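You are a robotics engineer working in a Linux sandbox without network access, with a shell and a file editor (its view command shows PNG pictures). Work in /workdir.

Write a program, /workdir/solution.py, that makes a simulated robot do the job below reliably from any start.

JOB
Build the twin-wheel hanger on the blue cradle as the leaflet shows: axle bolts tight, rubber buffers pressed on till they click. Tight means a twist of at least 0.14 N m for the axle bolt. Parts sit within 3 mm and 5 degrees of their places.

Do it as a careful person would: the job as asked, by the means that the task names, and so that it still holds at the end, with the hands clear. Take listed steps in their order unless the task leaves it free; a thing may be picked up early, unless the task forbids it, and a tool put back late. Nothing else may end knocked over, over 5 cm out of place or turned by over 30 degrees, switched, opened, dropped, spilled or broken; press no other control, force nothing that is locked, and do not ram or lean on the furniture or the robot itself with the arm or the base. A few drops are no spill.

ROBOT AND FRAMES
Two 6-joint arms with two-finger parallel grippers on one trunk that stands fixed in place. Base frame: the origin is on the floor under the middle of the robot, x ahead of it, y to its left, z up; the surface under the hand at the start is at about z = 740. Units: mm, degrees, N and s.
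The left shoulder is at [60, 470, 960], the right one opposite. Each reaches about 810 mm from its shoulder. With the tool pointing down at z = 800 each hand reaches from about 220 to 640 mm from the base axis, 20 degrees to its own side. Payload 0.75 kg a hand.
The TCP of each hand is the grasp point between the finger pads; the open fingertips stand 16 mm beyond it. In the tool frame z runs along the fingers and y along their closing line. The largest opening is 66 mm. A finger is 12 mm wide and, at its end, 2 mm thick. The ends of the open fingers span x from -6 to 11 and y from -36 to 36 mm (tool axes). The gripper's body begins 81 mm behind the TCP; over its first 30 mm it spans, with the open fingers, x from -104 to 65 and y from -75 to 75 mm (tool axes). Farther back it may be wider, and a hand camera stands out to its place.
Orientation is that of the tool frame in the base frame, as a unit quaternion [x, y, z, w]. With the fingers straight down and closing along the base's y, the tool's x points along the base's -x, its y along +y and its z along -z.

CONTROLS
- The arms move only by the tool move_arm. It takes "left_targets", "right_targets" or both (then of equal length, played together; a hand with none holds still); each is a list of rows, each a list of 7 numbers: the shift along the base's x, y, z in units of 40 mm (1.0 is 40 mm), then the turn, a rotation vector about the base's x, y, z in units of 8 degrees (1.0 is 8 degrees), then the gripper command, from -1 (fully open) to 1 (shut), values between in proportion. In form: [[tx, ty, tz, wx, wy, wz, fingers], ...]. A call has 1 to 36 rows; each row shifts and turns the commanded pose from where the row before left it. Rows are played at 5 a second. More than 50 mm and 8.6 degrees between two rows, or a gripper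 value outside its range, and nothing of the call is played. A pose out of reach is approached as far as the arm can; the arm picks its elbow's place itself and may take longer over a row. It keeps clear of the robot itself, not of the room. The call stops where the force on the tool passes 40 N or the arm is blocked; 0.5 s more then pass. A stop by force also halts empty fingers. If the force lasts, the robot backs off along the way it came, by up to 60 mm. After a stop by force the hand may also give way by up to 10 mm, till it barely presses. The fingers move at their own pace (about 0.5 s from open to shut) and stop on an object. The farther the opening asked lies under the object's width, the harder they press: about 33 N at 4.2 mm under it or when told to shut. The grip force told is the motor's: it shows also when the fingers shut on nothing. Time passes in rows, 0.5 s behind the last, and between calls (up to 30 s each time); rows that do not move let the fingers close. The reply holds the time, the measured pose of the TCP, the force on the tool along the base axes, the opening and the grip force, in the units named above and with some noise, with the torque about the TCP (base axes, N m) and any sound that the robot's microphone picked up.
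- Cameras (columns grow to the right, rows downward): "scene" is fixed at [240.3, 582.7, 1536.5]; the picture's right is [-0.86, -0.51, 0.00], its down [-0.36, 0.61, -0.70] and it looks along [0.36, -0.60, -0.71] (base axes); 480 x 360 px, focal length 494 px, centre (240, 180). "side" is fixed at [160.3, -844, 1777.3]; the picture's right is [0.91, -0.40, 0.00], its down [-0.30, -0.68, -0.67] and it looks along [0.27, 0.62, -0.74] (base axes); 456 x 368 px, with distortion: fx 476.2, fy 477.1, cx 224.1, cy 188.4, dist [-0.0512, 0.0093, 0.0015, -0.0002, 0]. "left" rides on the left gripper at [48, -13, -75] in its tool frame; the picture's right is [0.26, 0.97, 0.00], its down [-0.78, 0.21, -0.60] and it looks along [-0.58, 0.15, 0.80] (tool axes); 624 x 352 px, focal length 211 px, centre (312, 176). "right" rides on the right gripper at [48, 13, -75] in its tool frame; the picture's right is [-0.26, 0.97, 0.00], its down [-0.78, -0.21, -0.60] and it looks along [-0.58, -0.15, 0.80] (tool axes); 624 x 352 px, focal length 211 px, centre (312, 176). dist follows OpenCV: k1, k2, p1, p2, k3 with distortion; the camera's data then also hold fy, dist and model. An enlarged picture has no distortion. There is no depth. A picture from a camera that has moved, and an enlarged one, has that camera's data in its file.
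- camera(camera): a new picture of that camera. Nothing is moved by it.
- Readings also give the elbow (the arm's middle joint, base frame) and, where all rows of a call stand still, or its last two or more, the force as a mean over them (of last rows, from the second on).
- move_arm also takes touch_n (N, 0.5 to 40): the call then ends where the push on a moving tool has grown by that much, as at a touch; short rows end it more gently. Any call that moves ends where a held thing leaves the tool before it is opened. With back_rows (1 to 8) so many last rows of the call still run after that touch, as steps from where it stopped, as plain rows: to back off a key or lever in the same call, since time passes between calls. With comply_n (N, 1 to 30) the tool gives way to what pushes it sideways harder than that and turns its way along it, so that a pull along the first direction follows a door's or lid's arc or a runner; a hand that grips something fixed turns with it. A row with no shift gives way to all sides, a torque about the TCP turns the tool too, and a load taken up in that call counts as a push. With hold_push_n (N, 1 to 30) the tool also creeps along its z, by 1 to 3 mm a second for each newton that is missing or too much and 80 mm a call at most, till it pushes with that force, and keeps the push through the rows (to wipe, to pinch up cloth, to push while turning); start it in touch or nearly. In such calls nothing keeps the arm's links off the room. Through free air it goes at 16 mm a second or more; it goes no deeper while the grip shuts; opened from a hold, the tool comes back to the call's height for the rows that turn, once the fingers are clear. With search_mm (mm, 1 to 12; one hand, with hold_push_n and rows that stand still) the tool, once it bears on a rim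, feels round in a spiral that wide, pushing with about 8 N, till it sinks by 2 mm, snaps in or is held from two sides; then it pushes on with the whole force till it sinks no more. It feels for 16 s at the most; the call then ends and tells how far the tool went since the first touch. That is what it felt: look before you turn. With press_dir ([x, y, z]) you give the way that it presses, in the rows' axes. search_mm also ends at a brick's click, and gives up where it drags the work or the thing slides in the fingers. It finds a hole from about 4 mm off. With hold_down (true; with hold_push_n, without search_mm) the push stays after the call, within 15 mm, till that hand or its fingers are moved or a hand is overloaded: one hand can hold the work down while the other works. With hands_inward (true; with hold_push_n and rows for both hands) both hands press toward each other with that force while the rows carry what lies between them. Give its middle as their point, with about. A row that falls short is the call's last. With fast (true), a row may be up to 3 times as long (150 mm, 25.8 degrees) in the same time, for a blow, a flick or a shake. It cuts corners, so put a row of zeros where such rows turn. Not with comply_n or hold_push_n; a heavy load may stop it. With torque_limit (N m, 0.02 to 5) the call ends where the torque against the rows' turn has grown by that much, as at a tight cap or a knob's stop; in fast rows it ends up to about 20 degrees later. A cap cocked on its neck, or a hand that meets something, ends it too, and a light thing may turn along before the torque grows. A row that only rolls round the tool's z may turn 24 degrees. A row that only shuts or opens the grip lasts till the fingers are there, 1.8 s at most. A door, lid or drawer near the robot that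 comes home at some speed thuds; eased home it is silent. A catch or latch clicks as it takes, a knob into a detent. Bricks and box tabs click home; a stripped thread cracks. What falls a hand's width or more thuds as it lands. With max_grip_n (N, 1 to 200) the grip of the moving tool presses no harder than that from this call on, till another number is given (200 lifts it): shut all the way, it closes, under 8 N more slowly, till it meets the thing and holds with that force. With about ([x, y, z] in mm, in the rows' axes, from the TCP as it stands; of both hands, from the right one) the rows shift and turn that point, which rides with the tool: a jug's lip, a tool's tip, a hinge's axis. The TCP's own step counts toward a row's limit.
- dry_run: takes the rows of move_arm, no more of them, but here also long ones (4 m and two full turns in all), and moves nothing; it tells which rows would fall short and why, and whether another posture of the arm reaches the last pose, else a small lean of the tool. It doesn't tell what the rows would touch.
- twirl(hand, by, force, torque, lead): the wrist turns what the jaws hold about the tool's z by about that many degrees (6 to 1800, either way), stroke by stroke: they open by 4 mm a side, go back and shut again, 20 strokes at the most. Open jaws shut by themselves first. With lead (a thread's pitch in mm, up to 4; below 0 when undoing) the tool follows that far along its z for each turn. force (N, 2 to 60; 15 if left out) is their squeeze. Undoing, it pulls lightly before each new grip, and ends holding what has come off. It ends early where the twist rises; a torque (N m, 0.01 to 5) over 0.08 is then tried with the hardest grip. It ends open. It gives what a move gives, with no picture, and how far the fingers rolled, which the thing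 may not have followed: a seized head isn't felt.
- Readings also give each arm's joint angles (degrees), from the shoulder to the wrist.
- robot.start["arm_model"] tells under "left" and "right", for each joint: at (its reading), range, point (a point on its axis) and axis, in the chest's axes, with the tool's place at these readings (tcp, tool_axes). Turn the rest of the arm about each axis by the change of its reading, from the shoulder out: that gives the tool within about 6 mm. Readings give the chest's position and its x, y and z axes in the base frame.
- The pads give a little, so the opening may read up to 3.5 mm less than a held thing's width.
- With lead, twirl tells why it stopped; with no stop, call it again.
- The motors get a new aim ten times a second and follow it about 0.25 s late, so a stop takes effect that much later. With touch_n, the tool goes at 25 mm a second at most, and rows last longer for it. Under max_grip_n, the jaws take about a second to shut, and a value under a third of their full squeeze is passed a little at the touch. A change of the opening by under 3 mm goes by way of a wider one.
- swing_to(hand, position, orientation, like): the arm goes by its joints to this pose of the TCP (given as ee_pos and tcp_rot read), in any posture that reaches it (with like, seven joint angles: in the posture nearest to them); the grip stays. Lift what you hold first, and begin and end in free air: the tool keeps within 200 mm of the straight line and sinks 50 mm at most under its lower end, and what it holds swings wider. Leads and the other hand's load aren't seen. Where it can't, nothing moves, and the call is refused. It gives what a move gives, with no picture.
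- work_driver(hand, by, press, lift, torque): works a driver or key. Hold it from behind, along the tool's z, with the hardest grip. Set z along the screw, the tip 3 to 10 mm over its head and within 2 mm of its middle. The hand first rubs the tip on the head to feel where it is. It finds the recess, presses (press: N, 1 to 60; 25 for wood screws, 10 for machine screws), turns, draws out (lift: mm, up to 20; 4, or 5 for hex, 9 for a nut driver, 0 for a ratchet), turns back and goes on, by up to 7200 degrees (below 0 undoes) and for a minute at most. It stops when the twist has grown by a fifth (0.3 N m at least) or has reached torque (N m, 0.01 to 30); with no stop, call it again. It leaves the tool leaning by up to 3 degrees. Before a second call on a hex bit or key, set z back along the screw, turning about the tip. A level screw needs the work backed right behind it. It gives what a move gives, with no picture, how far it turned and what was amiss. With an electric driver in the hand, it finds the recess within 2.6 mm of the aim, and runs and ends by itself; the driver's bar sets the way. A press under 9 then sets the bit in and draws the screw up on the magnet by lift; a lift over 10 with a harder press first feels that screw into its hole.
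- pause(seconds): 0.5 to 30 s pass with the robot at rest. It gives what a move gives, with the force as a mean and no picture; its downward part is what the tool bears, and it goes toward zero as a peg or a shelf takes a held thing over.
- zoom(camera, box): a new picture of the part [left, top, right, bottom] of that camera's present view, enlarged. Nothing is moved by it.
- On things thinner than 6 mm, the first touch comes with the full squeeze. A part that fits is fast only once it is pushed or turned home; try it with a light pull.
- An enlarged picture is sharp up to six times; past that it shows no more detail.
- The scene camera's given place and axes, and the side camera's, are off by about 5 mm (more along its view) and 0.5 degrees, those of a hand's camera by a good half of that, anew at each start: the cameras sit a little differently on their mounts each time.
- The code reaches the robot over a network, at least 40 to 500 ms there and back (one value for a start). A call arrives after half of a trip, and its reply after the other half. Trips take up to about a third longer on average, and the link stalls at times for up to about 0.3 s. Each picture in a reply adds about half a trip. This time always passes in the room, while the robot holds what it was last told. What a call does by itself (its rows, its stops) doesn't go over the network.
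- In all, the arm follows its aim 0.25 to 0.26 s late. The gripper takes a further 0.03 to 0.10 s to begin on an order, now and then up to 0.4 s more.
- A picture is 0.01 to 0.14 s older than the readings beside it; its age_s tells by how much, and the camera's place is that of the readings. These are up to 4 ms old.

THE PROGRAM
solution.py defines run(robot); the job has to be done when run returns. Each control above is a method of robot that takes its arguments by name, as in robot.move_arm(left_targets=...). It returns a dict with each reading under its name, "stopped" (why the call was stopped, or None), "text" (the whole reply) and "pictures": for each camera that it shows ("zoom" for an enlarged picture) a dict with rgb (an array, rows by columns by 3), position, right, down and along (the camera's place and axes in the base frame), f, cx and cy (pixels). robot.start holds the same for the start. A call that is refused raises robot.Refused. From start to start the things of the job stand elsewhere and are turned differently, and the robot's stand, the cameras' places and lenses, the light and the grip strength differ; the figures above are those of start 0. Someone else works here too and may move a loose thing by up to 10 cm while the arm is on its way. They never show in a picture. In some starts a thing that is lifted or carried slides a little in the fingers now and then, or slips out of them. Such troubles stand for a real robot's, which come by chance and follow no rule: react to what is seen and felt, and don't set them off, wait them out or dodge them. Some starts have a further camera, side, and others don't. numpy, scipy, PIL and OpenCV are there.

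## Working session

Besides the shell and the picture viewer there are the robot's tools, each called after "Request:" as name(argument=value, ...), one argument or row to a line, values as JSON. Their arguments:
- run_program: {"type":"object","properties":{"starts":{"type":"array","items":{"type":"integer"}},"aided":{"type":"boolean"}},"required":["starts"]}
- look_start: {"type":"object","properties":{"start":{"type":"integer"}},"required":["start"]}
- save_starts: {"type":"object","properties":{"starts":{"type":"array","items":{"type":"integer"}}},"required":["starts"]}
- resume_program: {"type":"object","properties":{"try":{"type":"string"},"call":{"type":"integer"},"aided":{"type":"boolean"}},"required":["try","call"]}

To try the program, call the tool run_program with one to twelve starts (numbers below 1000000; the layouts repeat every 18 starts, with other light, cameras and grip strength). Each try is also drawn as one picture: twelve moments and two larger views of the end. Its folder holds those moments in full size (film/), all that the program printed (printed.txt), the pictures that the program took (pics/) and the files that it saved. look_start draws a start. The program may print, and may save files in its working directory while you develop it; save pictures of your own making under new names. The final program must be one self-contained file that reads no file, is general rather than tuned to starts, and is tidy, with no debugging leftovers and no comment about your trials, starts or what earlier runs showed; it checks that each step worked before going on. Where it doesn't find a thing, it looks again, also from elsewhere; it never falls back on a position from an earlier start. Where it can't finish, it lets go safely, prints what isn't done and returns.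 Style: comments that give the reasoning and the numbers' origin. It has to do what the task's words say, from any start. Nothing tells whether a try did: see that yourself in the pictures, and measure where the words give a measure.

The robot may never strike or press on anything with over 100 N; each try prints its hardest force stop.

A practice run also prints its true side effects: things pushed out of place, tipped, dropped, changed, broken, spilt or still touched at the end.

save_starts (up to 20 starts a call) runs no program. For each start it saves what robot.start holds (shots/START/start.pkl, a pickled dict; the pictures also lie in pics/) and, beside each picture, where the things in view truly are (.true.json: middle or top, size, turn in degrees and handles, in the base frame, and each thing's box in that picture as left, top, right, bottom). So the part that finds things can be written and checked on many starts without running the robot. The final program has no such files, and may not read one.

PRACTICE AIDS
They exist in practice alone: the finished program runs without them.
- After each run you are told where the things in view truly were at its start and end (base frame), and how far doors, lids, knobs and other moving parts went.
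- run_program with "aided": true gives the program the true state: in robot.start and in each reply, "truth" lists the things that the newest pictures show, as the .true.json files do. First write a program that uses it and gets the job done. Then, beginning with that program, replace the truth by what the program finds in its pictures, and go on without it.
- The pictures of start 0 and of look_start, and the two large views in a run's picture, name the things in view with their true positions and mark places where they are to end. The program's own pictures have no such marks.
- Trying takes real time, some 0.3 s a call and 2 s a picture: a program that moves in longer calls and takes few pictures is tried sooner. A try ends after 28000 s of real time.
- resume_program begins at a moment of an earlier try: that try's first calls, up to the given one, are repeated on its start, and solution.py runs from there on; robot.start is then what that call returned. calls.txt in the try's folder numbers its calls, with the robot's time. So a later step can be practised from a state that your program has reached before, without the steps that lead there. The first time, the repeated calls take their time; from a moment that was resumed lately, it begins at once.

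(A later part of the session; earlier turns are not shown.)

```bash
cd /workdir; cat src/c_vision.py src/d_things.py
```

```text
# ----------------------------------------------------------------------------------------------
# Pictures, and fitting the outlines of known shapes to the edges in them
# ----------------------------------------------------------------------------------------------

def tones(rgb):
    """Log brightness and two log colour ratios: their steps don't change with light or colour cast."""
    r, g, b = np.moveaxis(np.log(np.asarray(rgb, np.float32) + 14), -1, 0)
    return np.stack([(r + 2 * g + b) / 4, 1.4 * (r - b), 1.4 * (r + b - 2 * g)], -1)


def contrast_table():
    """For each inner and outer material the direction of the step across their edge; 0 if unknown."""
    t = tones(list(COLOURS.values())) * [0.5, 1, 1]
    table = unit(t[None] - t[:, None])
    steel = MATERIAL['steel']
    for other, name in enumerate(COLOURS):
        if name in ('blue', 'wood', 'brass', 'red'):
            table[steel, other, 0] = table[other, steel, 0] = 0
        elif name not in ('black', 'hole'):       # bright steel mirrors both light and dark
            table[steel, other] = table[other, steel] = 0
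    return unit(table)


CONTRAST = contrast_table()


class Picture:
    def __init__(self, data):
        self.rgb = np.ascontiguousarray(data['rgb'])
        self.f, self.centre = data['f'], np.array([data['cx'], data['cy']])
        self.size = np.array(self.rgb.shape[1::-1])
        u, _, vt = np.linalg.svd(np.array([data['right'], data['down'], data['along']], float).T)
        self.read = pose(data['position'], u @ vt)      # the camera's pose as the motors tell it
        self.tones = tones(cv2.GaussianBlur(self.rgb.astype(np.float32), (0, 0), 0.7))
        self.blocked = np.zeros(self.rgb.shape[:2], np.uint8)

    def project(self, X):
        return X[..., :2] / np.maximum(X[..., 2:], 1e-3) * self.f + self.centre

    def rays(self, uv):
        n = (np.asarray(uv, float) - self.centre) / self.f
        return unit(np.concatenate([n, np.ones_like(n[..., :1])], -1))

    def sample(self, image, uv):
        uv = (uv - 0.5).astype(np.float32)
        return cv2.remap(image, uv[..., 0], uv[..., 1], cv2.INTER_LINEAR, borderMode=cv2.BORDER_REPLICATE)

    def shows(self, uv, margin=3, over_fingers=False):
        inside = ((uv > margin) & (uv < self.size - margin)).all(-1)
        col, row = np.moveaxis(np.clip(uv, 0, self.size - 1).astype(int), -1, 0)
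        return inside & (over_fingers | (self.blocked[row, col] == 0))


class View:
    """Pictures that one camera took at rest. T is the best guess of that camera's true pose."""

    def __init__(self, picture, T):
        self.pictures, self.T, self.read = [picture], T, picture.read
        self.fingers = []       # posed in the camera's frame

    @property
    def p(self):
        return self.T[:3, 3]

    def camera(self, picture):
        return self.T @ inv(self.read) @ picture.read

    def mask_fingers(self, picture):
        step = 4
        uv = np.stack(np.meshgrid(*[np.arange(step / 2, n, step) for n in picture.size]), -1)
        depth, _ = cast(self.fingers, np.zeros(3), picture.rays(uv.reshape(-1, 2)))
        mask = cv2.resize(np.isfinite(depth).reshape(uv.shape[:2]).astype(np.uint8), picture.rgb.shape[1::-1],
                          interpolation=cv2.INTER_NEAREST)
        picture.blocked = cv2.dilate(mask, np.ones((2 * step + 1, 2 * step + 1), np.uint8))

    def project(self, X, picture=None):
        picture = picture or self.pictures[0]
        return picture.project(app(inv(self.camera(picture)), X))

    def on_plane(self, uv, z, picture=None):
        picture = picture or self.pictures[0]
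        C = self.camera(picture)
        rays = picture.rays(uv) @ C[:3, :3].T
        return C[:3, 3] + rays * ((z - C[2, 3]) / np.minimum(rays[..., 2], -1e-3))[..., None]


class Edges:
    """The visible outline points of one body in one picture."""

    def __init__(self, view, picture, body, scene, spacing=5.0):
        self.view, self.picture, self.body = view, picture, body
        C = view.camera(picture)
        eye = C[:3, 3]
        X, D, index = body.outline(eye, float(np.clip(spacing * norm(body.p - eye) / picture.f, 0.5, 6)))
        Xc = app(inv(C), X)
        uv = picture.project(Xc)
        keep = (Xc[:, 2] > 15) & picture.shows(uv, 3, body.held)
        X, D, Xc, uv, index = X[keep], D[keep], Xc[keep], uv[keep], index[keep]
        run = unit(picture.project(Xc + 0.1 * D @ C[:3, :3]) - uv)
        normal = np.c_[-run[:, 1], run[:, 0]]
        # A ray just inside and one just outside the edge tell if it is hidden, and what lies behind it.
        distance = norm(Xc, axis=1)
        side = normal * (0.15 * picture.f / distance)[:, None]
        fingers = [Body(f.name, f.shapes, f.hiding, view.T @ f.T) for f in view.fingers if body.held]
        depth, material = cast([body] + [b for b in scene if b is not body] + fingers, eye,
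                               picture.rays(np.r_[uv - side, uv + side]) @ C[:3, :3].T)
        (inside, outside), (inner, outer) = depth.reshape(2, -1), material.reshape(2, -1)
        own = np.array([s.material for s in body.shapes])[index]
        creases = np.array([getattr(s, 'creases', False) for s in body.shapes])[index]
        keep = (np.minimum(inside, outside) > distance - 1.5) & (inner == own) & ((outer != own) | creases)
        self.X, self.uv, self.normal, self.index = X[keep], uv[keep], normal[keep], index[keep]
        self.local = app(inv(body.T), self.X)
        self.contrast = CONTRAST[own[keep], outer[keep]]

    def __len__(self):
        return len(self.X)

    def profile(self, reach):
        """Strength of an edge of the expected kind at each pixel step across the outline."""
        steps = np.arange(-reach - 1, reach + 2.0)
        uv = self.uv[:, None] + steps[:, None] * self.normal[:, None]
        run = np.c_[self.normal[:, 1], -self.normal[:, 0]][:, None]
        values = sum(self.picture.sample(self.picture.tones, uv + k * run) for k in (-1.3, 0, 1.3)) / 3
        slope = (values[:, 2:] - values[:, :-2]) / 2
        strength = np.where(self.contrast.any(1)[:, None], (slope * self.contrast[:, None]).sum(2), abs(slope[..., 0]))
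        return np.maximum(strength, 0) * self.picture.shows(uv[:, 1:-1], 1, self.body.held)

    def jacobian(self, freedom):
        """Pixels across the outline for a standard deviation of each of the freedom's six moves."""
        sign = sum(1 if thing is self.body else -1 if thing is self.view else 0 for thing in freedom.things)
        if sign == 0:
            return np.zeros((len(self), 6))
        C = self.view.camera(self.picture)
        Xc = app(inv(C), self.X)
        g = np.c_[self.normal, -(self.normal * Xc[:, :2]).sum(1) / Xc[:, 2]] * self.picture.f / Xc[:, 2:] @ C[:3, :3].T
        F = freedom.frame
        return sign * np.c_[g @ F[:3, :3], np.cross(self.X - F[:3, 3], g) @ F[:3, :3] * RAD] @ freedom.root


class Freedom:
    """Bodies or views that may move as one, by 3 shifts and 3 turns in a frame's axes. Sigma gives six
    standard deviations or their covariance; after a fit, doubt is the covariance that is left."""

    def __init__(self, things, sigma, frame=None):
        self.things = things if isinstance(things, list) else [things]
        self.doubt = np.diag(np.maximum(sigma, 1e-4) ** 2) if np.ndim(sigma) == 1 else sigma
        self.root = np.linalg.cholesky(self.doubt)
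        self.frame = pose(self.things[0].p) if frame is None else frame.copy()
        self.steps = np.zeros(6)        # how far it has moved, in standard deviations

    @property
    def moved(self):
        return self.root @ self.steps

    def move(self, steps):
        step = self.root @ steps
        shift = self.frame[:3, :3] @ step[:3]
        motion = pose(shift) @ about(self.frame[:3, 3], rot(self.frame[:3, :3] @ step[3:]))
        for thing in self.things:
            thing.T = motion @ thing.T
        self.frame[:3, 3] += shift
        self.steps = self.steps + steps


FAINT, CLEAR = 0.012, 0.05      # edge strengths (log units a pixel): above the grain, and beyond doubt


def peaks(strength):
    """Local maxima of the profiles: their places to a fraction of a pixel, and how clear each is."""
    left, mid, right = strength[:, :-2], strength[:, 1:-1], strength[:, 2:]
    is_peak = (mid > left) & (mid >= right) & (mid > FAINT)
    place = np.arange(mid.shape[1]) - mid.shape[1] // 2 + 0.5 * (left - right) / np.minimum(left - 2 * mid + right, -1e-9) * is_peak
    return place, is_peak * mid / (mid + CLEAR)


def stacked(edges, freedoms):
    return np.vstack([np.hstack([e.jacobian(f) for f in freedoms]) for e in edges])


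def search(edges, freedoms, reach):
    """Cross-entropy search for the move that lays the most outline on edges, far from the first guess."""
    moved = np.concatenate([f.steps for f in freedoms])
    J = stacked(edges, freedoms)
    strength = np.vstack([e.profile(reach) for e in edges])
    thin = slice(None, None, len(J) // 300 + 1)
    J, strength = J[thin].astype(np.float32), strength[thin]
    strength = np.pad(strength ** 2 / (strength ** 2 + CLEAR ** 2), ((0, 0), (1, 1))).astype(np.float32)
    rng, rows = np.random.default_rng(0), np.arange(len(J))
    draws = rng.normal(size=(3000, len(moved))) - moved
    draws[0] = 0
    for slack in np.geomspace(max(reach / 8, 1.5), 1.0, 7):
        width = 2 * int(slack / 2) + 1
        wide = cv2.GaussianBlur(cv2.dilate(strength, np.ones((1, width))), (2 * int(2 * slack) + 1, 1), slack * 0.7)
        columns = np.clip(np.rint(draws.astype(np.float32) @ J.T) + reach + 1, 0, 2 * reach + 2).astype(int)
        score = wide[rows, columns].mean(1) - 0.003 * ((draws + moved) ** 2).sum(1)
        best = draws[np.argsort(-score)[:30]]
        # New draws round the best ones, scattered so that the outline moves by about the slack.
        scatter = np.linalg.cholesky(np.linalg.inv(J.T @ J / len(J) / (0.6 * slack) ** 2 + 6 * np.eye(len(moved))))
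        draws = np.r_[best, best[rng.integers(0, 30, 900)] + rng.normal(size=(900, len(moved))) @ scatter.T]
    for i, f in enumerate(freedoms):
        f.move(best[0, 6 * i:6 * i + 6])


def fit(views, bodies, freedoms, scene=(), coarse=True):
    """Moves the freedoms till the bodies' outlines lie on the pictures' edges.

    Returns, for each body, the share of its visible outline that was found and the number of points."""
    views = views if isinstance(views, list) else [views]
    scene = list(dict.fromkeys([*bodies, *scene]))

    def outlines():
        found = [Edges(v, p, b, scene) for v in views for p in v.pictures for b in bodies]
        return [e for e in found if len(e)]

    for scale in (2.5, 0.8) if coarse else ():
        edges = outlines()
        if edges:
            spread = norm(stacked(edges, freedoms), axis=1)
            search(edges, freedoms, int(np.clip(scale * np.percentile(spread, 80), 5, 90)))
    result = {b: (0.0, 0) for b in bodies}
    for gate in (5.0, 3.0, 2.0):
        edges = outlines()
        if not edges:
            break
        J = stacked(edges, freedoms)
        place, clear = peaks(np.vstack([e.profile(8) for e in edges]))
        moved = np.concatenate([f.steps for f in freedoms])
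        step, rows = np.zeros(len(moved)), np.arange(len(J))
        for _ in range(6):
            miss = place - (J @ step)[:, None]
            weight = clear * np.maximum(1 - (miss / gate) ** 2, 0) ** 2
            pick = weight.argmax(1)
            # Neighbouring points share their errors, so each counts as if it were 1.5 pixels unsure.
            w = weight[rows, pick] / 1.5 ** 2
            H = J.T @ (J * w[:, None]) + np.eye(len(moved))
            step = np.linalg.solve(H, J.T @ (w * place[rows, pick]) - moved)
        for i, f in enumerate(freedoms):
            own = slice(6 * i, 6 * i + 6)
            f.move(step[own])
            f.doubt = f.root @ np.linalg.inv(H)[own, own] @ f.root.T
        good = (abs(miss[rows, pick]) < 1.3) & (clear[rows, pick] > 0.25)
        owner = np.concatenate([np.full(len(e), bodies.index(e.body)) for e in edges])
        result = {b: (float(good[owner == i].sum() / max((owner == i).sum(), 1)), int((owner == i).sum()))
                  for i, b in enumerate(bodies)}
    return result


# ----------------------------------------------------------------------------------------------
# The things of the job. Sizes were measured in enlarged pictures; each origin is on the underside.
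# ----------------------------------------------------------------------------------------------

BENCH = 740.0
CRADLE_TOP = 16.0
PINS, PIN_TOP = (-25.0, -67.2), 9.0         # x on the cradle; height over its top
FRAME_SEAT = pose([45.0, 0, CRADLE_TOP])    # the frame's origin (middle of its crossbar) on the cradle
PLATE, FORK_UNDER, FORK_TOP, STUD_TOP = 4.0, 23.4, 27.2, 15.5
AXLE_Y, STUD_Y = 50.0, 108.5
SIDES = dict(left=1, right=-1)


def make_cradle():
    z = CRADLE_TOP
    shapes = [box(-90, 89, -122, 122, 0, z, 'blue')]
    shapes += [box(-40, 21, s * 21.5, s * 79.6, z, z + PLATE, 'wood') for s in (1, -1)]
    shapes += [Cylinder(x, 0, 3.4, z + PIN_TOP - 0.1, z + PIN_TOP, 'steel', (False, True)) for x in PINS]
    return Body('cradle', shapes, [Cylinder(x, 0, 4.8, z, z + PIN_TOP - 3, 'steel') for x in PINS])


def make_frame():
    shapes = [box(-22, 22, -118, 118, 0, PLATE, 'dark'), box(-130, -22, -18, 18, 0, PLATE, 'dark')]
    shapes += [Spot(x - FRAME_SEAT[0, 3], 0, 5.35, PLATE, 'steel') for x in PINS]
    for s in (1, -1):
        y0, y1 = s * AXLE_Y - 13, s * AXLE_Y + 13
        shapes += [box(-13, 33, y0, y1, FORK_UNDER, FORK_TOP, 'dark', True), box(29, 33, y0, y1, 0, FORK_UNDER, 'dark'),
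                   box(22, 29, y0, y1, 0, PLATE, 'dark'), Spot(0, s * AXLE_Y, 7.1, FORK_TOP, 'steel'),
                   Spot(0, s * AXLE_Y, 3.85, PLATE, 'hole'), Cylinder(0, s * STUD_Y, 3, PLATE, STUD_TOP, 'steel')]
    frame = Body('frame', shapes)
    frame.corners = np.array([(x, s * y, 0) for x, y in ((-130, 18), (-22, 118), (22, 118), (33, 63)) for s in (1, -1)])
    return frame


# Where the small parts stand on their board: x along it and the height of their undersides.
ON_BOARD, BOARD_ROWS = dict(bush=(25, 20), washer=(-25, 29), buffer=(-75, 20)), (26, -26)


def make_board():
    shapes = [box(-100, 100, -52, 52, 0, 20, 'wood')] + [Spot(75, y, 4.1, 20, 'hole') for y in BOARD_ROWS]
    x, z = ON_BOARD['washer']
    return Body('board', shapes, [Cylinder(x, y, 9, 20, z, 'wood') for y in BOARD_ROWS])


PART_NAMES = ('wheel', 'bush', 'washer', 'bolt', 'buffer')


def hexagon(across_flats, z):
    return [(*rz(60 * k)[:2, 0] * across_flats / 2 / np.cos(30 * RAD), z) for k in range(6)]


class Part(Body):
    """A round part, upright when its z points up. The fingers hold it at the height grip, where it is
    width wide, and reach below under that height. Rests gives each tilt at which it can lie on a floor,
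    with the height of its origin then."""

    def __init__(self, name):
        self.rests = dict(bush={0: 0, 78: 5.7, 180: 27}, bolt={80: 3.8}, buffer={0: 0, 90: 9, 180: 19}).get(name, {0: 0})
        if name == 'wheel':         # the upper lip of the grooved rim
            self.height, self.grip, self.width, self.below = 18.0, 16.5, 56.0, 10.0
            shapes = [Cylinder(0, 0, 28, 15, 18, 'white', (False, True)), Cylinder(0, 0, 28, 0, 3, 'white', (True, False))]
            hiding = [Cylinder(0, 0, 24, 3, 15, 'white')]
        elif name == 'bush':        # the flange
            self.height, self.grip, self.width, self.below = 27.0, 25.5, 22.0, 4.5
            shapes = [Cylinder(0, 0, 11, 24, 27, 'brass', creases=True), Cylinder(0, 0, 5.8, 0, 24, 'brass'), Spot(0, 0, 4.2, 27, 'hole')]
            hiding = []
        elif name == 'washer':
            self.height, self.grip, self.width, self.below = 2.0, 1.0, 22.0, 2.8
            shapes, hiding = [Cylinder(0, 0, 11, 0, 2, 'zinc'), Spot(0, 0, 4.3, 2, 'hole')], []
        elif name == 'bolt':        # the head, across its corners
            self.height, self.grip, self.width, self.below = 42.0, 36.0, 22.0, 4.0
            shapes = [Hull(hexagon(19, 30.5) + hexagon(19, 41.2), 'steel', True), Cylinder(0, 0, 4, 0.6, 30.5, 'steel', (False, False)),
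                      Cylinder(0, 0, 3.5, 0, 0.6, 'steel', (True, False))]
            hiding = []
        else:
            self.height, self.grip, self.width, self.below = 19.0, 13.0, 18.0, 6.0
            shapes = [Cylinder(0, 0, 9, 0, 17.5, 'red', (True, False)), Cylinder(0, 0, 7.5, 17.5, 19, 'red', (False, True))]
            hiding = []
        super().__init__(name, shapes, hiding)
        self.corners = np.array(hexagon(self.width, 0) + hexagon(self.width, self.height))

    def resting(self, tilt, yaw):
        """Its pose at rest on a floor at z = 0, its middle over the origin and its top tilted toward the yaw."""
        R = rz(yaw) @ ry(tilt)
        return pose([*(-R[:2, 2] * self.height / 2), self.rests[tilt]], R)

    @property
    def middle(self):
        return app(self.T, [0, 0, self.height / 2])


# Cross-sections of a finger in the tool's frame: z, then x from and to, and y from and to, counted from
# half the opening. The first two span its wedge, whose inner face falls back by 4.6 degrees.
TIP_Z, TIP_X = 16.0, (-2.2, 7.7)
FINGER_WEDGE = [(TIP_Z, *TIP_X, 0.15, 1.8), (-58, -25.7, 23.3, 6.15, 31.8)]
FINGER_ROOT = [(-40, -21, 21, 4, 26), (-47, -23, 27, 4, 28), (-53, -25, 30, 4, 30), (-80, -25, 30, 4, 38)]


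def make_fingers(opening, tool):
    def hull(sections, side):
        return Hull([(x, side * y, z) for z, x0, x1, y0, y1 in sections for x in (x0, x1) for y in (y0, y1)], 'black')
    return [Body('finger', [hull(FINGER_WEDGE, s)], [hull(FINGER_ROOT, s)], tool @ pose([0, s * opening / 2, 0])) for s in (1, -1)]
```

```bash
cd /workdir; cat src/e_arm.py src/f_find.py
```

```text
# ----------------------------------------------------------------------------------------------
# The arms
# ----------------------------------------------------------------------------------------------

# Links as in robot.start["arm_model"]. The upper arm has a kink of 59.55 mm.
UPPER_ARM, KINK, FOREARM, HAND = np.hypot(300, 59.55), np.degrees(np.arctan2(59.55, 300)), 300.0, 199.75
# The joints' ranges less a margin for their lag; the wrist keeps clear of its singular, straight pose.
LOWEST, HIGHEST = np.array([-150, -80, 26, -165, 12, -170]), np.array([150, 68.5, 165, 165, 121, 170])
SOFTNESS = np.array([0.3, 0.21, 0.16, 0.7, 0.58, 5.5])      # degrees for each N m, from pressing on the bench
FULLY_OPEN = 66.0


def chain(q):
    """A point on each joint's axis, the axes and the tool's pose, all from the shoulder."""
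    waist = rz(q[0])
    forearm = waist @ ry(q[1] + q[2])
    rolled = forearm @ rz(q[3])
    R = rolled @ ry(q[4]) @ rz(q[5])
    elbow = UPPER_ARM * (waist @ ry(q[1] + KINK))[:, 2]
    wrist = elbow + FOREARM * forearm[:, 2]
    return (np.array([0 * UP, 0 * UP, elbow, wrist, wrist, wrist]),
            np.array([UP, waist[:, 1], waist[:, 1], forearm[:, 2], rolled[:, 1], R[:, 2]]), pose(wrist + HAND * R[:, 2], R))


def jacobian(q, point=(0, 0, 0)):
    """The shift (mm) of a point in the tool's frame and the tool's turn, for each degree of each joint."""
    points, axes, T = chain(q)
    return np.r_[np.cross(axes, app(T, point) - points).T * RAD, axes.T]


def joints_for(T):
    """The elbow-up joint angles for a tool pose given from the shoulder; out of reach the arm is straight."""
    wrist = T[:3, 3] - HAND * T[:3, 2]
    d, slope = norm(wrist), angle(UP, wrist)
    a, b = (np.degrees(np.arccos(np.clip((m * m + d * d - n * n) / (2 * m * d), -1, 1)))
            for m, n in ((UPPER_ARM, FOREARM), (FOREARM, UPPER_ARM)))
    M = (rz(heading(wrist)) @ ry(slope + b)).T @ T[:3, :3]
    return np.array([heading(wrist), slope - a - KINK, a + b + KINK, heading(M[:, 2]), angle(UP, M[:, 2]), heading([-M[2, 0], M[2, 1]])])


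def tool_axes(azimuth, lean):
    """Fingers down, closing level, their tips swung by lean toward the azimuth; the camera is behind them."""
    return rz(azimuth) @ ry(180 - lean)


def pose_error(wanted, actual, point=(0, 0, 0)):
    return np.r_[app(wanted, point) - app(actual, point), rotvec(wanted[:3, :3] @ actual[:3, :3].T)]


class Trouble(Exception):
    """Something did not go as planned; the step may be tried again."""


class Arm:
    """One arm, moved by true poses.

    Two errors lie between a command and the truth. The joints lag behind their aims by their sag and by a
    band of friction: both are learnt from the readings (lag) and added to each command. The readings are
    off by joint offsets, which the hand's camera measures (offsets, shift), and by a small rest that holds
    only near the last picture (local)."""

    def __init__(self, robot, side):
        self.robot, self.side = robot, side
        self.shoulder = np.round(robot.start['chest position']) + [60, 470 * SIDES[side], 0]
        self.offsets, self.shift, self.local = np.zeros(6), np.zeros(3), np.eye(4)
        # All places are counted from the cradle, so the shift and the waist also take up the error of its first guess.
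        askew = np.r_[1, np.zeros(5), np.cross(UP, self.shoulder - [500, 0, 0]) * RAD]
        self.model_doubt = np.diag([0.7, 0.6, 0.6, 2, 1.2, 2.5, 15, 15, 2]) ** 2 + 1.5 ** 2 * np.outer(askew, askew)
        self.lag = np.r_[np.zeros(6), 0.22, 0.85, 0.36, 0.12, 0.05, 0.3]
        self.lag_doubt = np.diag(np.r_[0.1, 0.4, 0.4, 0.3, 0.3, 0.3, 0.08, 0.12, 0.12, 0.06, 0.04, 0.08]) ** 2
        self.way, self.opening, self.load = np.zeros(6), FULLY_OPEN, 0.0
        self.part = self.in_hand = self.aim = self.grey = None
        self.take(robot.start)
        self.mount = inv(self.read) @ Picture(robot.start['pictures'][side]).read

    # ---- readings and the model ----

    def take(self, reply):
        self.read = pose(reply[self.side + '_ee_pos'], Rotation.from_quat(reply[self.side + '_tcp_rot']).as_matrix())
        self.q = joints_for(pose(-self.shoulder) @ self.read)
        self.width = reply[self.side + '_gripper_width']
        self.force = np.array(reply[self.side + '_wrist_force'])
        self.moment = np.array(reply[self.side + '_moment'])
        self.text = reply['text']
        self.carry_along()

    def carry_along(self):
        if self.part:
            self.part.T = self.T @ self.in_hand

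    def model(self, q):
        return pose(self.shoulder + self.shift) @ chain(q + self.offsets)[2]

    @property
    def T(self):
        return self.local @ self.model(self.q)

    def joints(self, T):
        return joints_for(pose(-self.shoulder - self.shift) @ inv(self.local) @ T) - self.offsets

    def sag(self, q, push=0.0):
        """How far the aims must lie from the joints to bear the arm and its load, and to push down (N)."""
        points, axes, T = chain(q)
        elbow, wrist = points[2], points[3]
        # Weights in N with their places and the number of joints that bear them.
        weights = ((6.0, elbow * 2 / 3, 2), (5.6, (elbow + wrist) / 2, 3), (7.5, app(T, [-20, 0, -100]), 6),
                   (self.load - push, app(T, [0, 0, 10]), 6))
        return SOFTNESS * sum(w / 1000 * (np.cross(p - points, UP) * axes).sum(1) * (np.arange(6) < n) for w, p, n in weights)

    def aim_for(self, q, push=0.0):
        return q + self.sag(q, push) + self.lag[:6] + self.way * self.lag[6:]

    def learn_lag(self, travelled):
        """A Kalman step on the joints that were at an edge of their band. Aims jitter by 0.7 mm and 0.25 degrees."""
        self.lag_doubt[:6, :6] += np.diag([0.3, 1, 1, 1, 1, 1]) * 0.2 ** 2 * min(0.02 + travelled / 150, 1)
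        use = (abs(self.way) == 1) | (np.arange(6) >= 3)
        to_joints = np.linalg.inv(jacobian(self.q))
        noise = to_joints @ np.diag([0.7] * 3 + [0.25] * 3) ** 2 @ to_joints.T + 0.07 ** 2 * np.eye(6)
        H = np.c_[np.eye(6), np.diag(self.way)][use]
        gain = self.lag_doubt @ H.T @ np.linalg.inv(H @ self.lag_doubt @ H.T + noise[use][:, use])
        self.lag += gain @ np.clip(self.aim - self.aim_for(self.q), -1, 1)[use]
        self.lag_doubt -= gain @ H @ self.lag_doubt

    # ---- commands ----

    def swing(self, q):
        """Goes to these joints by an absolute command; rows are relative, so this tells where the aim is."""
        aim = q + self.sag(q) + self.lag[:6]
        T = pose(self.shoulder) @ chain(aim)[2]
        like = np.insert(aim * ([-1, 1, 1, -1, 1, -1] if self.side == 'left' else 1), 2, 0)
        self.take(self.robot.swing_to(hand=self.side, position=T[:3, 3].tolist(), like=like.tolist(),
                                      orientation=Rotation.from_matrix(T[:3, :3]).as_quat().tolist()))
        self.aim, self.way = aim, np.zeros(6)

    def play(self, aims, openings=None, **options):
        """Plays a row for each aim (more if it is too long for one)."""
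        poses, rows = [chain(u)[2] for u in [self.aim, *aims]], []
        for a, b, opening in zip(poses, poses[1:], openings or [self.opening] * len(aims)):
            step = pose_error(b, a)
            n = int(max(norm(step[:3]) / 48, norm(step[3:]) / 8.4)) + 1
            rows += [[*(step[:3] / n / 40).tolist(), *(step[3:] / n / 8).tolist(), float(np.clip(1 - 2 * opening / FULLY_OPEN, -1, 1))]] * n
            self.opening = opening
        self.aim = aims[-1]
        for i in range(0, len(rows), 36):
            reply = self.robot.move_arm(**{self.side + '_targets': rows[i:i + 36]}, **options)
            self.take(reply)
            if reply['stopped']:
                self.aim = None
                raise Trouble(f"the {self.side} arm was stopped: {reply['stopped']}")

    def aims_along(self, path, push=0.0):
        """Aims that take the joints along a path; each is put at the edge of its band that it moves toward."""
        aims, rest = [], self.q.copy()
        for q in path:
            moving = abs(q - rest) > 0.08
            self.way, rest = np.where(moving, np.sign(q - rest), self.way), np.where(moving, q, rest)
            aims.append(self.aim_for(q, push))
        return aims

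    def follow(self, path, speed=40.0, learn=True, opening=None):
        """Along a path of joint angles at up to speed mm a row, easing out so that nothing overshoots."""
        path = np.array([self.q, *path])
        poses = [chain(q)[2] for q in path]
        steps = [pose_error(b, a) for a, b in zip(poses, poses[1:])]
        length = np.cumsum([0] + [max(norm(s[:3]), 5 * norm(s[3:]), 4.5 * abs(d).max(), 1e-6) for s, d in zip(steps, np.diff(path, axis=0))])
        marks, step = [length[-1]], min(speed, 5.0)
        while marks[0] > 1.3 * step:
            marks.insert(0, marks[0] - step)
            step = min(speed, 2.5 * step)
        self.opening = self.opening if opening is None else opening
        aims = self.aims_along(np.array([np.interp(marks, length, joint) for joint in path.T]).T)
        self.play(aims + aims[-1:] * int(length[-1] > 40))
        if learn:
            self.learn_lag(length[-1])

    def line(self, goal, start=None):
        """Joint angles along the straight way to a pose."""
        start = self.T if start is None else start
        step = pose_error(goal, start)
        n = int(max(norm(step[:3]) / 10, norm(step[3:]) / 4)) + 1
        return [self.joints(pose(start[:3, 3] + step[:3] * s, rot(step[3:] * s) @ start[:3, :3])) for s in np.arange(1, n + 1) / n]

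    def nudge(self, goal, point):
        """One small step that brings a point of the tool toward its goal. Each mm of command adds jitter, so the
        big joints don't turn back across their wide bands for it: the wrist makes up for them."""
        scale = np.array([0.2, 0.2, 0.4, 1.0, 1.0, 1.0])
        A, error = jacobian(self.q, point) / scale[:, None], pose_error(goal, self.T, point) / scale
        best = None
        for rests in product((False, True), repeat=3):
            free = ~np.r_[rests, False, False, False]
            step = np.zeros(6)
            step[free] = np.linalg.solve(A[:, free].T @ A[:, free] + np.eye(free.sum()), A[:, free].T @ error)
            cost = ((A @ step - error) ** 2).sum() + (step ** 2).sum() + ((step * self.way < 0)[:3] * [1.5, 40, 6]).sum()
            if best is None or cost < best[0]:
                best = cost, step
        way = np.where(abs(best[1]) > [0, 0, 0, 0.05, 0.03, 0.2], np.sign(best[1]), self.way)
        aim, self.way = self.aim + best[1] + (way - self.way) * self.lag[6:], way
        self.play([aim])
        return jacobian(self.q, point)[:3] @ best[1]

    def settle(self, goal, point, within=0.5, tries=6):
        for _ in range(tries):
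            error = pose_error(goal, self.T, point)
            if norm(error[:2]) < within and abs(error[2]) < 1.2 and norm(error[3:]) < 1.5:
                break
            self.nudge(goal, point)

    def set_fingers(self, opening, **options):
        self.play([self.aim] * 2, [opening] * 2, **options)

    # ---- the hand's camera ----

    def look(self, *spots):
        """A picture, and an enlarged one of each spot (centre, radius)."""
        view = View(Picture(self.robot.camera(camera=self.side)['pictures'][self.side]), self.T @ self.mount)
        view.q, view.grey, view.fingers = self.q, self.grey, make_fingers(self.width, inv(self.mount))
        view.mask_fingers(view.pictures[0])
        for centre, radius in spots:
            self.enlarge(view, centre, radius)
        return view

    def enlarge(self, view, centre, radius):
        wide = view.pictures[0]
        depth = max(app(inv(view.T), centre)[2], 20)
        half = wide.size / 2 * np.clip(2.3 * radius * wide.f / depth / wide.size[1], 1 / 6, 0.8)     # sharp up to six times
        middle = np.clip(view.project(centre), half, wide.size - half)
        reply = self.robot.zoom(camera=self.side, box=np.r_[middle - half, middle + half].tolist())
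        view.pictures.append(Picture(reply['pictures']['zoom']))
        view.mask_fingers(view.pictures[-1])

    def find_mount(self, view):
        """The camera sits some mm off its given place on the hand: the fingers in its pictures tell where."""
        self.enlarge(view, app(self.T, [0, 0, 8]), 48)
        fingers, seen = make_fingers(self.width, np.eye(4)), View(view.pictures[0], self.mount.copy())
        seen.pictures = view.pictures
        for finger in fingers:
            finger.held = True
        found = fit(seen, fingers, [Freedom(seen, [3, 3, 3, 0.25, 0.25, 0.25])])
        if min(share for share, _ in found.values()) < 0.5:
            raise Trouble(f'the {self.side} fingers are not to be made out')
        self.mount, view.T, view.fingers = seen.T, self.T @ seen.T, make_fingers(self.width, inv(seen.T))
        for picture in view.pictures:
            view.mask_fingers(picture)

    def sighting_jacobian(self, q):
        return np.c_[jacobian(q + self.offsets, self.mount[:3, 3]), np.eye(6, 3)]

    def camera_doubt(self, q):
        """How far the camera may be off the model: by its own doubt, and by 1 mm and 0.3 degrees that it can't explain."""
        H = self.sighting_jacobian(q)
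        return H @ self.model_doubt @ H.T + np.diag([1.0] * 3 + [0.3] * 3) ** 2

    def believe(self, view, doubt):
        """A Kalman step on the model; and from here on the tool is taken to be where this fitted view puts it."""
        H = self.sighting_jacobian(view.q)
        before = self.camera_doubt(view.q)
        gain = self.model_doubt @ H.T @ np.linalg.inv(before)
        step = gain @ pose_error(view.T, self.model(view.q) @ self.mount)
        self.offsets, self.shift = self.offsets + step[:6], self.shift + step[6:]
        self.model_doubt = self.model_doubt - gain @ (before - doubt) @ gain.T
        self.local = view.T @ inv(self.mount) @ inv(self.model(view.q))
        self.carry_along()


# ----------------------------------------------------------------------------------------------
# Finding things: patches of the right colour and shape in a map of the bench give first guesses
# ----------------------------------------------------------------------------------------------

CELL = 3.0
GRID = np.stack(np.meshgrid(np.arange(200, 800, CELL), np.arange(-600, 600, CELL), [0.0], indexing='ij'), -1)[:, :, 0]


def ramp(x, zero, one):
    return np.clip((x - zero) / (one - zero), 0, 1)


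def bench_map(view, z):
    """The view's tones as if everything lay at this height, and where it shows the bench at all."""
    picture = view.pictures[0]
    uv = view.project(GRID + z * UP)
    return picture.sample(picture.tones, uv), picture.shows(uv) & (app(inv(view.T), GRID + z * UP)[..., 2] > 0)


def likeness(t, material):
    """From 0 to 1, how much tones (taken against the bench's grey) look like a material."""
    light, warm, purple = np.moveaxis(t, -1, 0)
    plain = ramp(abs(warm), 0.45, 0.3)
    return dict(blue=ramp(warm, -0.25, -0.5), dark=ramp(light - 2 * purple, -0.15, -0.45) * plain,
                white=ramp(light, 0.15, 0.3) * plain, zinc=ramp(light, -0.05, 0.15) * ramp(abs(warm), 0.3, 0.15),
                wood=ramp(warm, 0.25, 0.4), red=ramp(purple, 0.4, 0.8) * ramp(warm, 0.4, 0.8),
                brass=ramp(warm, 1.0, 1.4) * ramp(purple, 0.2, 0))[material]


def footprint(body, yaw):
    """A template: positive where the body shows its main material from above, negative in a band round it."""
    reach, band = (15, 7) if isinstance(body, Part) else (50, 9)
    xy = np.stack(np.meshgrid(*[np.arange(-reach, reach + 1) * CELL] * 2, [0.0], indexing='ij'), -1).reshape(-1, 3)
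    eye = 1e5 * UP
    depth, seen = cast([Body('', body.shapes, body.hiding, pose(R=rz(yaw)))], eye, unit(xy - eye))
    inside = (seen == body.shapes[0].material).reshape(2 * reach + 1, -1)
    covered = np.isfinite(depth).reshape(inside.shape).astype(np.uint8)
    around = cv2.dilate(covered, np.ones((band, band))) > covered
    return np.float32(inside / inside.sum() - around / around.sum())


def open_map(view, z, known):
    """Tones against the bench's grey, and the cells that are in view and not taken by known things."""
    t, seen = bench_map(view, z)
    taken = np.zeros(seen.shape, np.uint8)
    taken[seen] = cast(known, view.p, unit(GRID[seen] + z * UP - view.p))[0] < np.inf
    return t - view.grey, seen & (cv2.dilate(taken, np.ones((3, 3))) == 0)


def apart(found, distance):
    """The best of the scored places, best first, less those that lie near a better one."""
    best = []
    for guess in sorted(found, key=lambda g: -g[0]):
        if all(norm(guess[1] - other[1]) > distance for other in best):
            best.append(guess)
    return best


def matches(view, body, z, yaws, known):
    """Where the body's footprint matches the map: score (1 at best), place and yaw."""
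    t, free = open_map(view, z, known)
    vote = np.float32((likeness(t, list(COLOURS)[body.shapes[0].material]) - 0.5) * free)
    scores = np.array([cv2.filter2D(vote, -1, footprint(body, yaw), borderType=cv2.BORDER_CONSTANT) for yaw in yaws])
    score = scores.max(0)
    tops = np.argwhere((score == cv2.dilate(score, np.ones((9, 9)))) & (score > 0.35))
    return apart([(score[i, j], GRID[i, j] + z * UP, yaws[scores[:, i, j].argmax()]) for i, j in tops], 20)


def specks(view, known):
    """Steel has no colour of its own. It shows as a speck of light and dark, as big as a bolt, on plain bench."""
    z = BENCH + 8
    t, free = open_map(view, z, known)
    around = cv2.medianBlur(np.uint8(np.clip(128 + 80 * t[..., 0], 0, 255)), 15) / 80 - 1.6
    free &= (abs(t[..., 1]) < 0.4) & (norm(GRID[..., :2] - view.p[:2], axis=-1) < 1.3 * (view.p[2] - z))
    contrast, found = abs(t[..., 0] - around) * free, []
    for level in (0.07, 0.11, 0.17, 0.25):
        mask = cv2.morphologyEx(np.uint8(contrast > level), cv2.MORPH_CLOSE, np.ones((3, 3)))
        mask = cv2.morphologyEx(mask, cv2.MORPH_OPEN, np.ones((2, 2)))
        for contour in cv2.findContours(cv2.dilate(mask, np.ones((3, 3))), cv2.RETR_EXTERNAL, cv2.CHAIN_APPROX_NONE)[0]:
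            (j, i), size, _ = cv2.minAreaRect(contour)
            width, length = (np.sort(size) - 1) * CELL
            speck = cv2.drawContours(np.zeros_like(mask), [contour], 0, 1, -1)
            ring = (cv2.dilate(speck, np.ones((7, 7))) > speck) & free
            if 28 < length < 62 and 9 < width < 38 and ring.any() and -0.6 < np.median(t[ring, 0]) < 0.3:
                alone = 1 - np.sqrt((contrast[ring] ** 2).mean() / (contrast[speck & mask > 0] ** 2).mean())
                found.append((alone * np.exp(-((length - 44) / 14) ** 2 - ((width - 22) / 12) ** 2), GRID[round(i), round(j)] + z * UP, 0))
    return apart([guess for guess in found if guess[0] > 0.15], 25)
```

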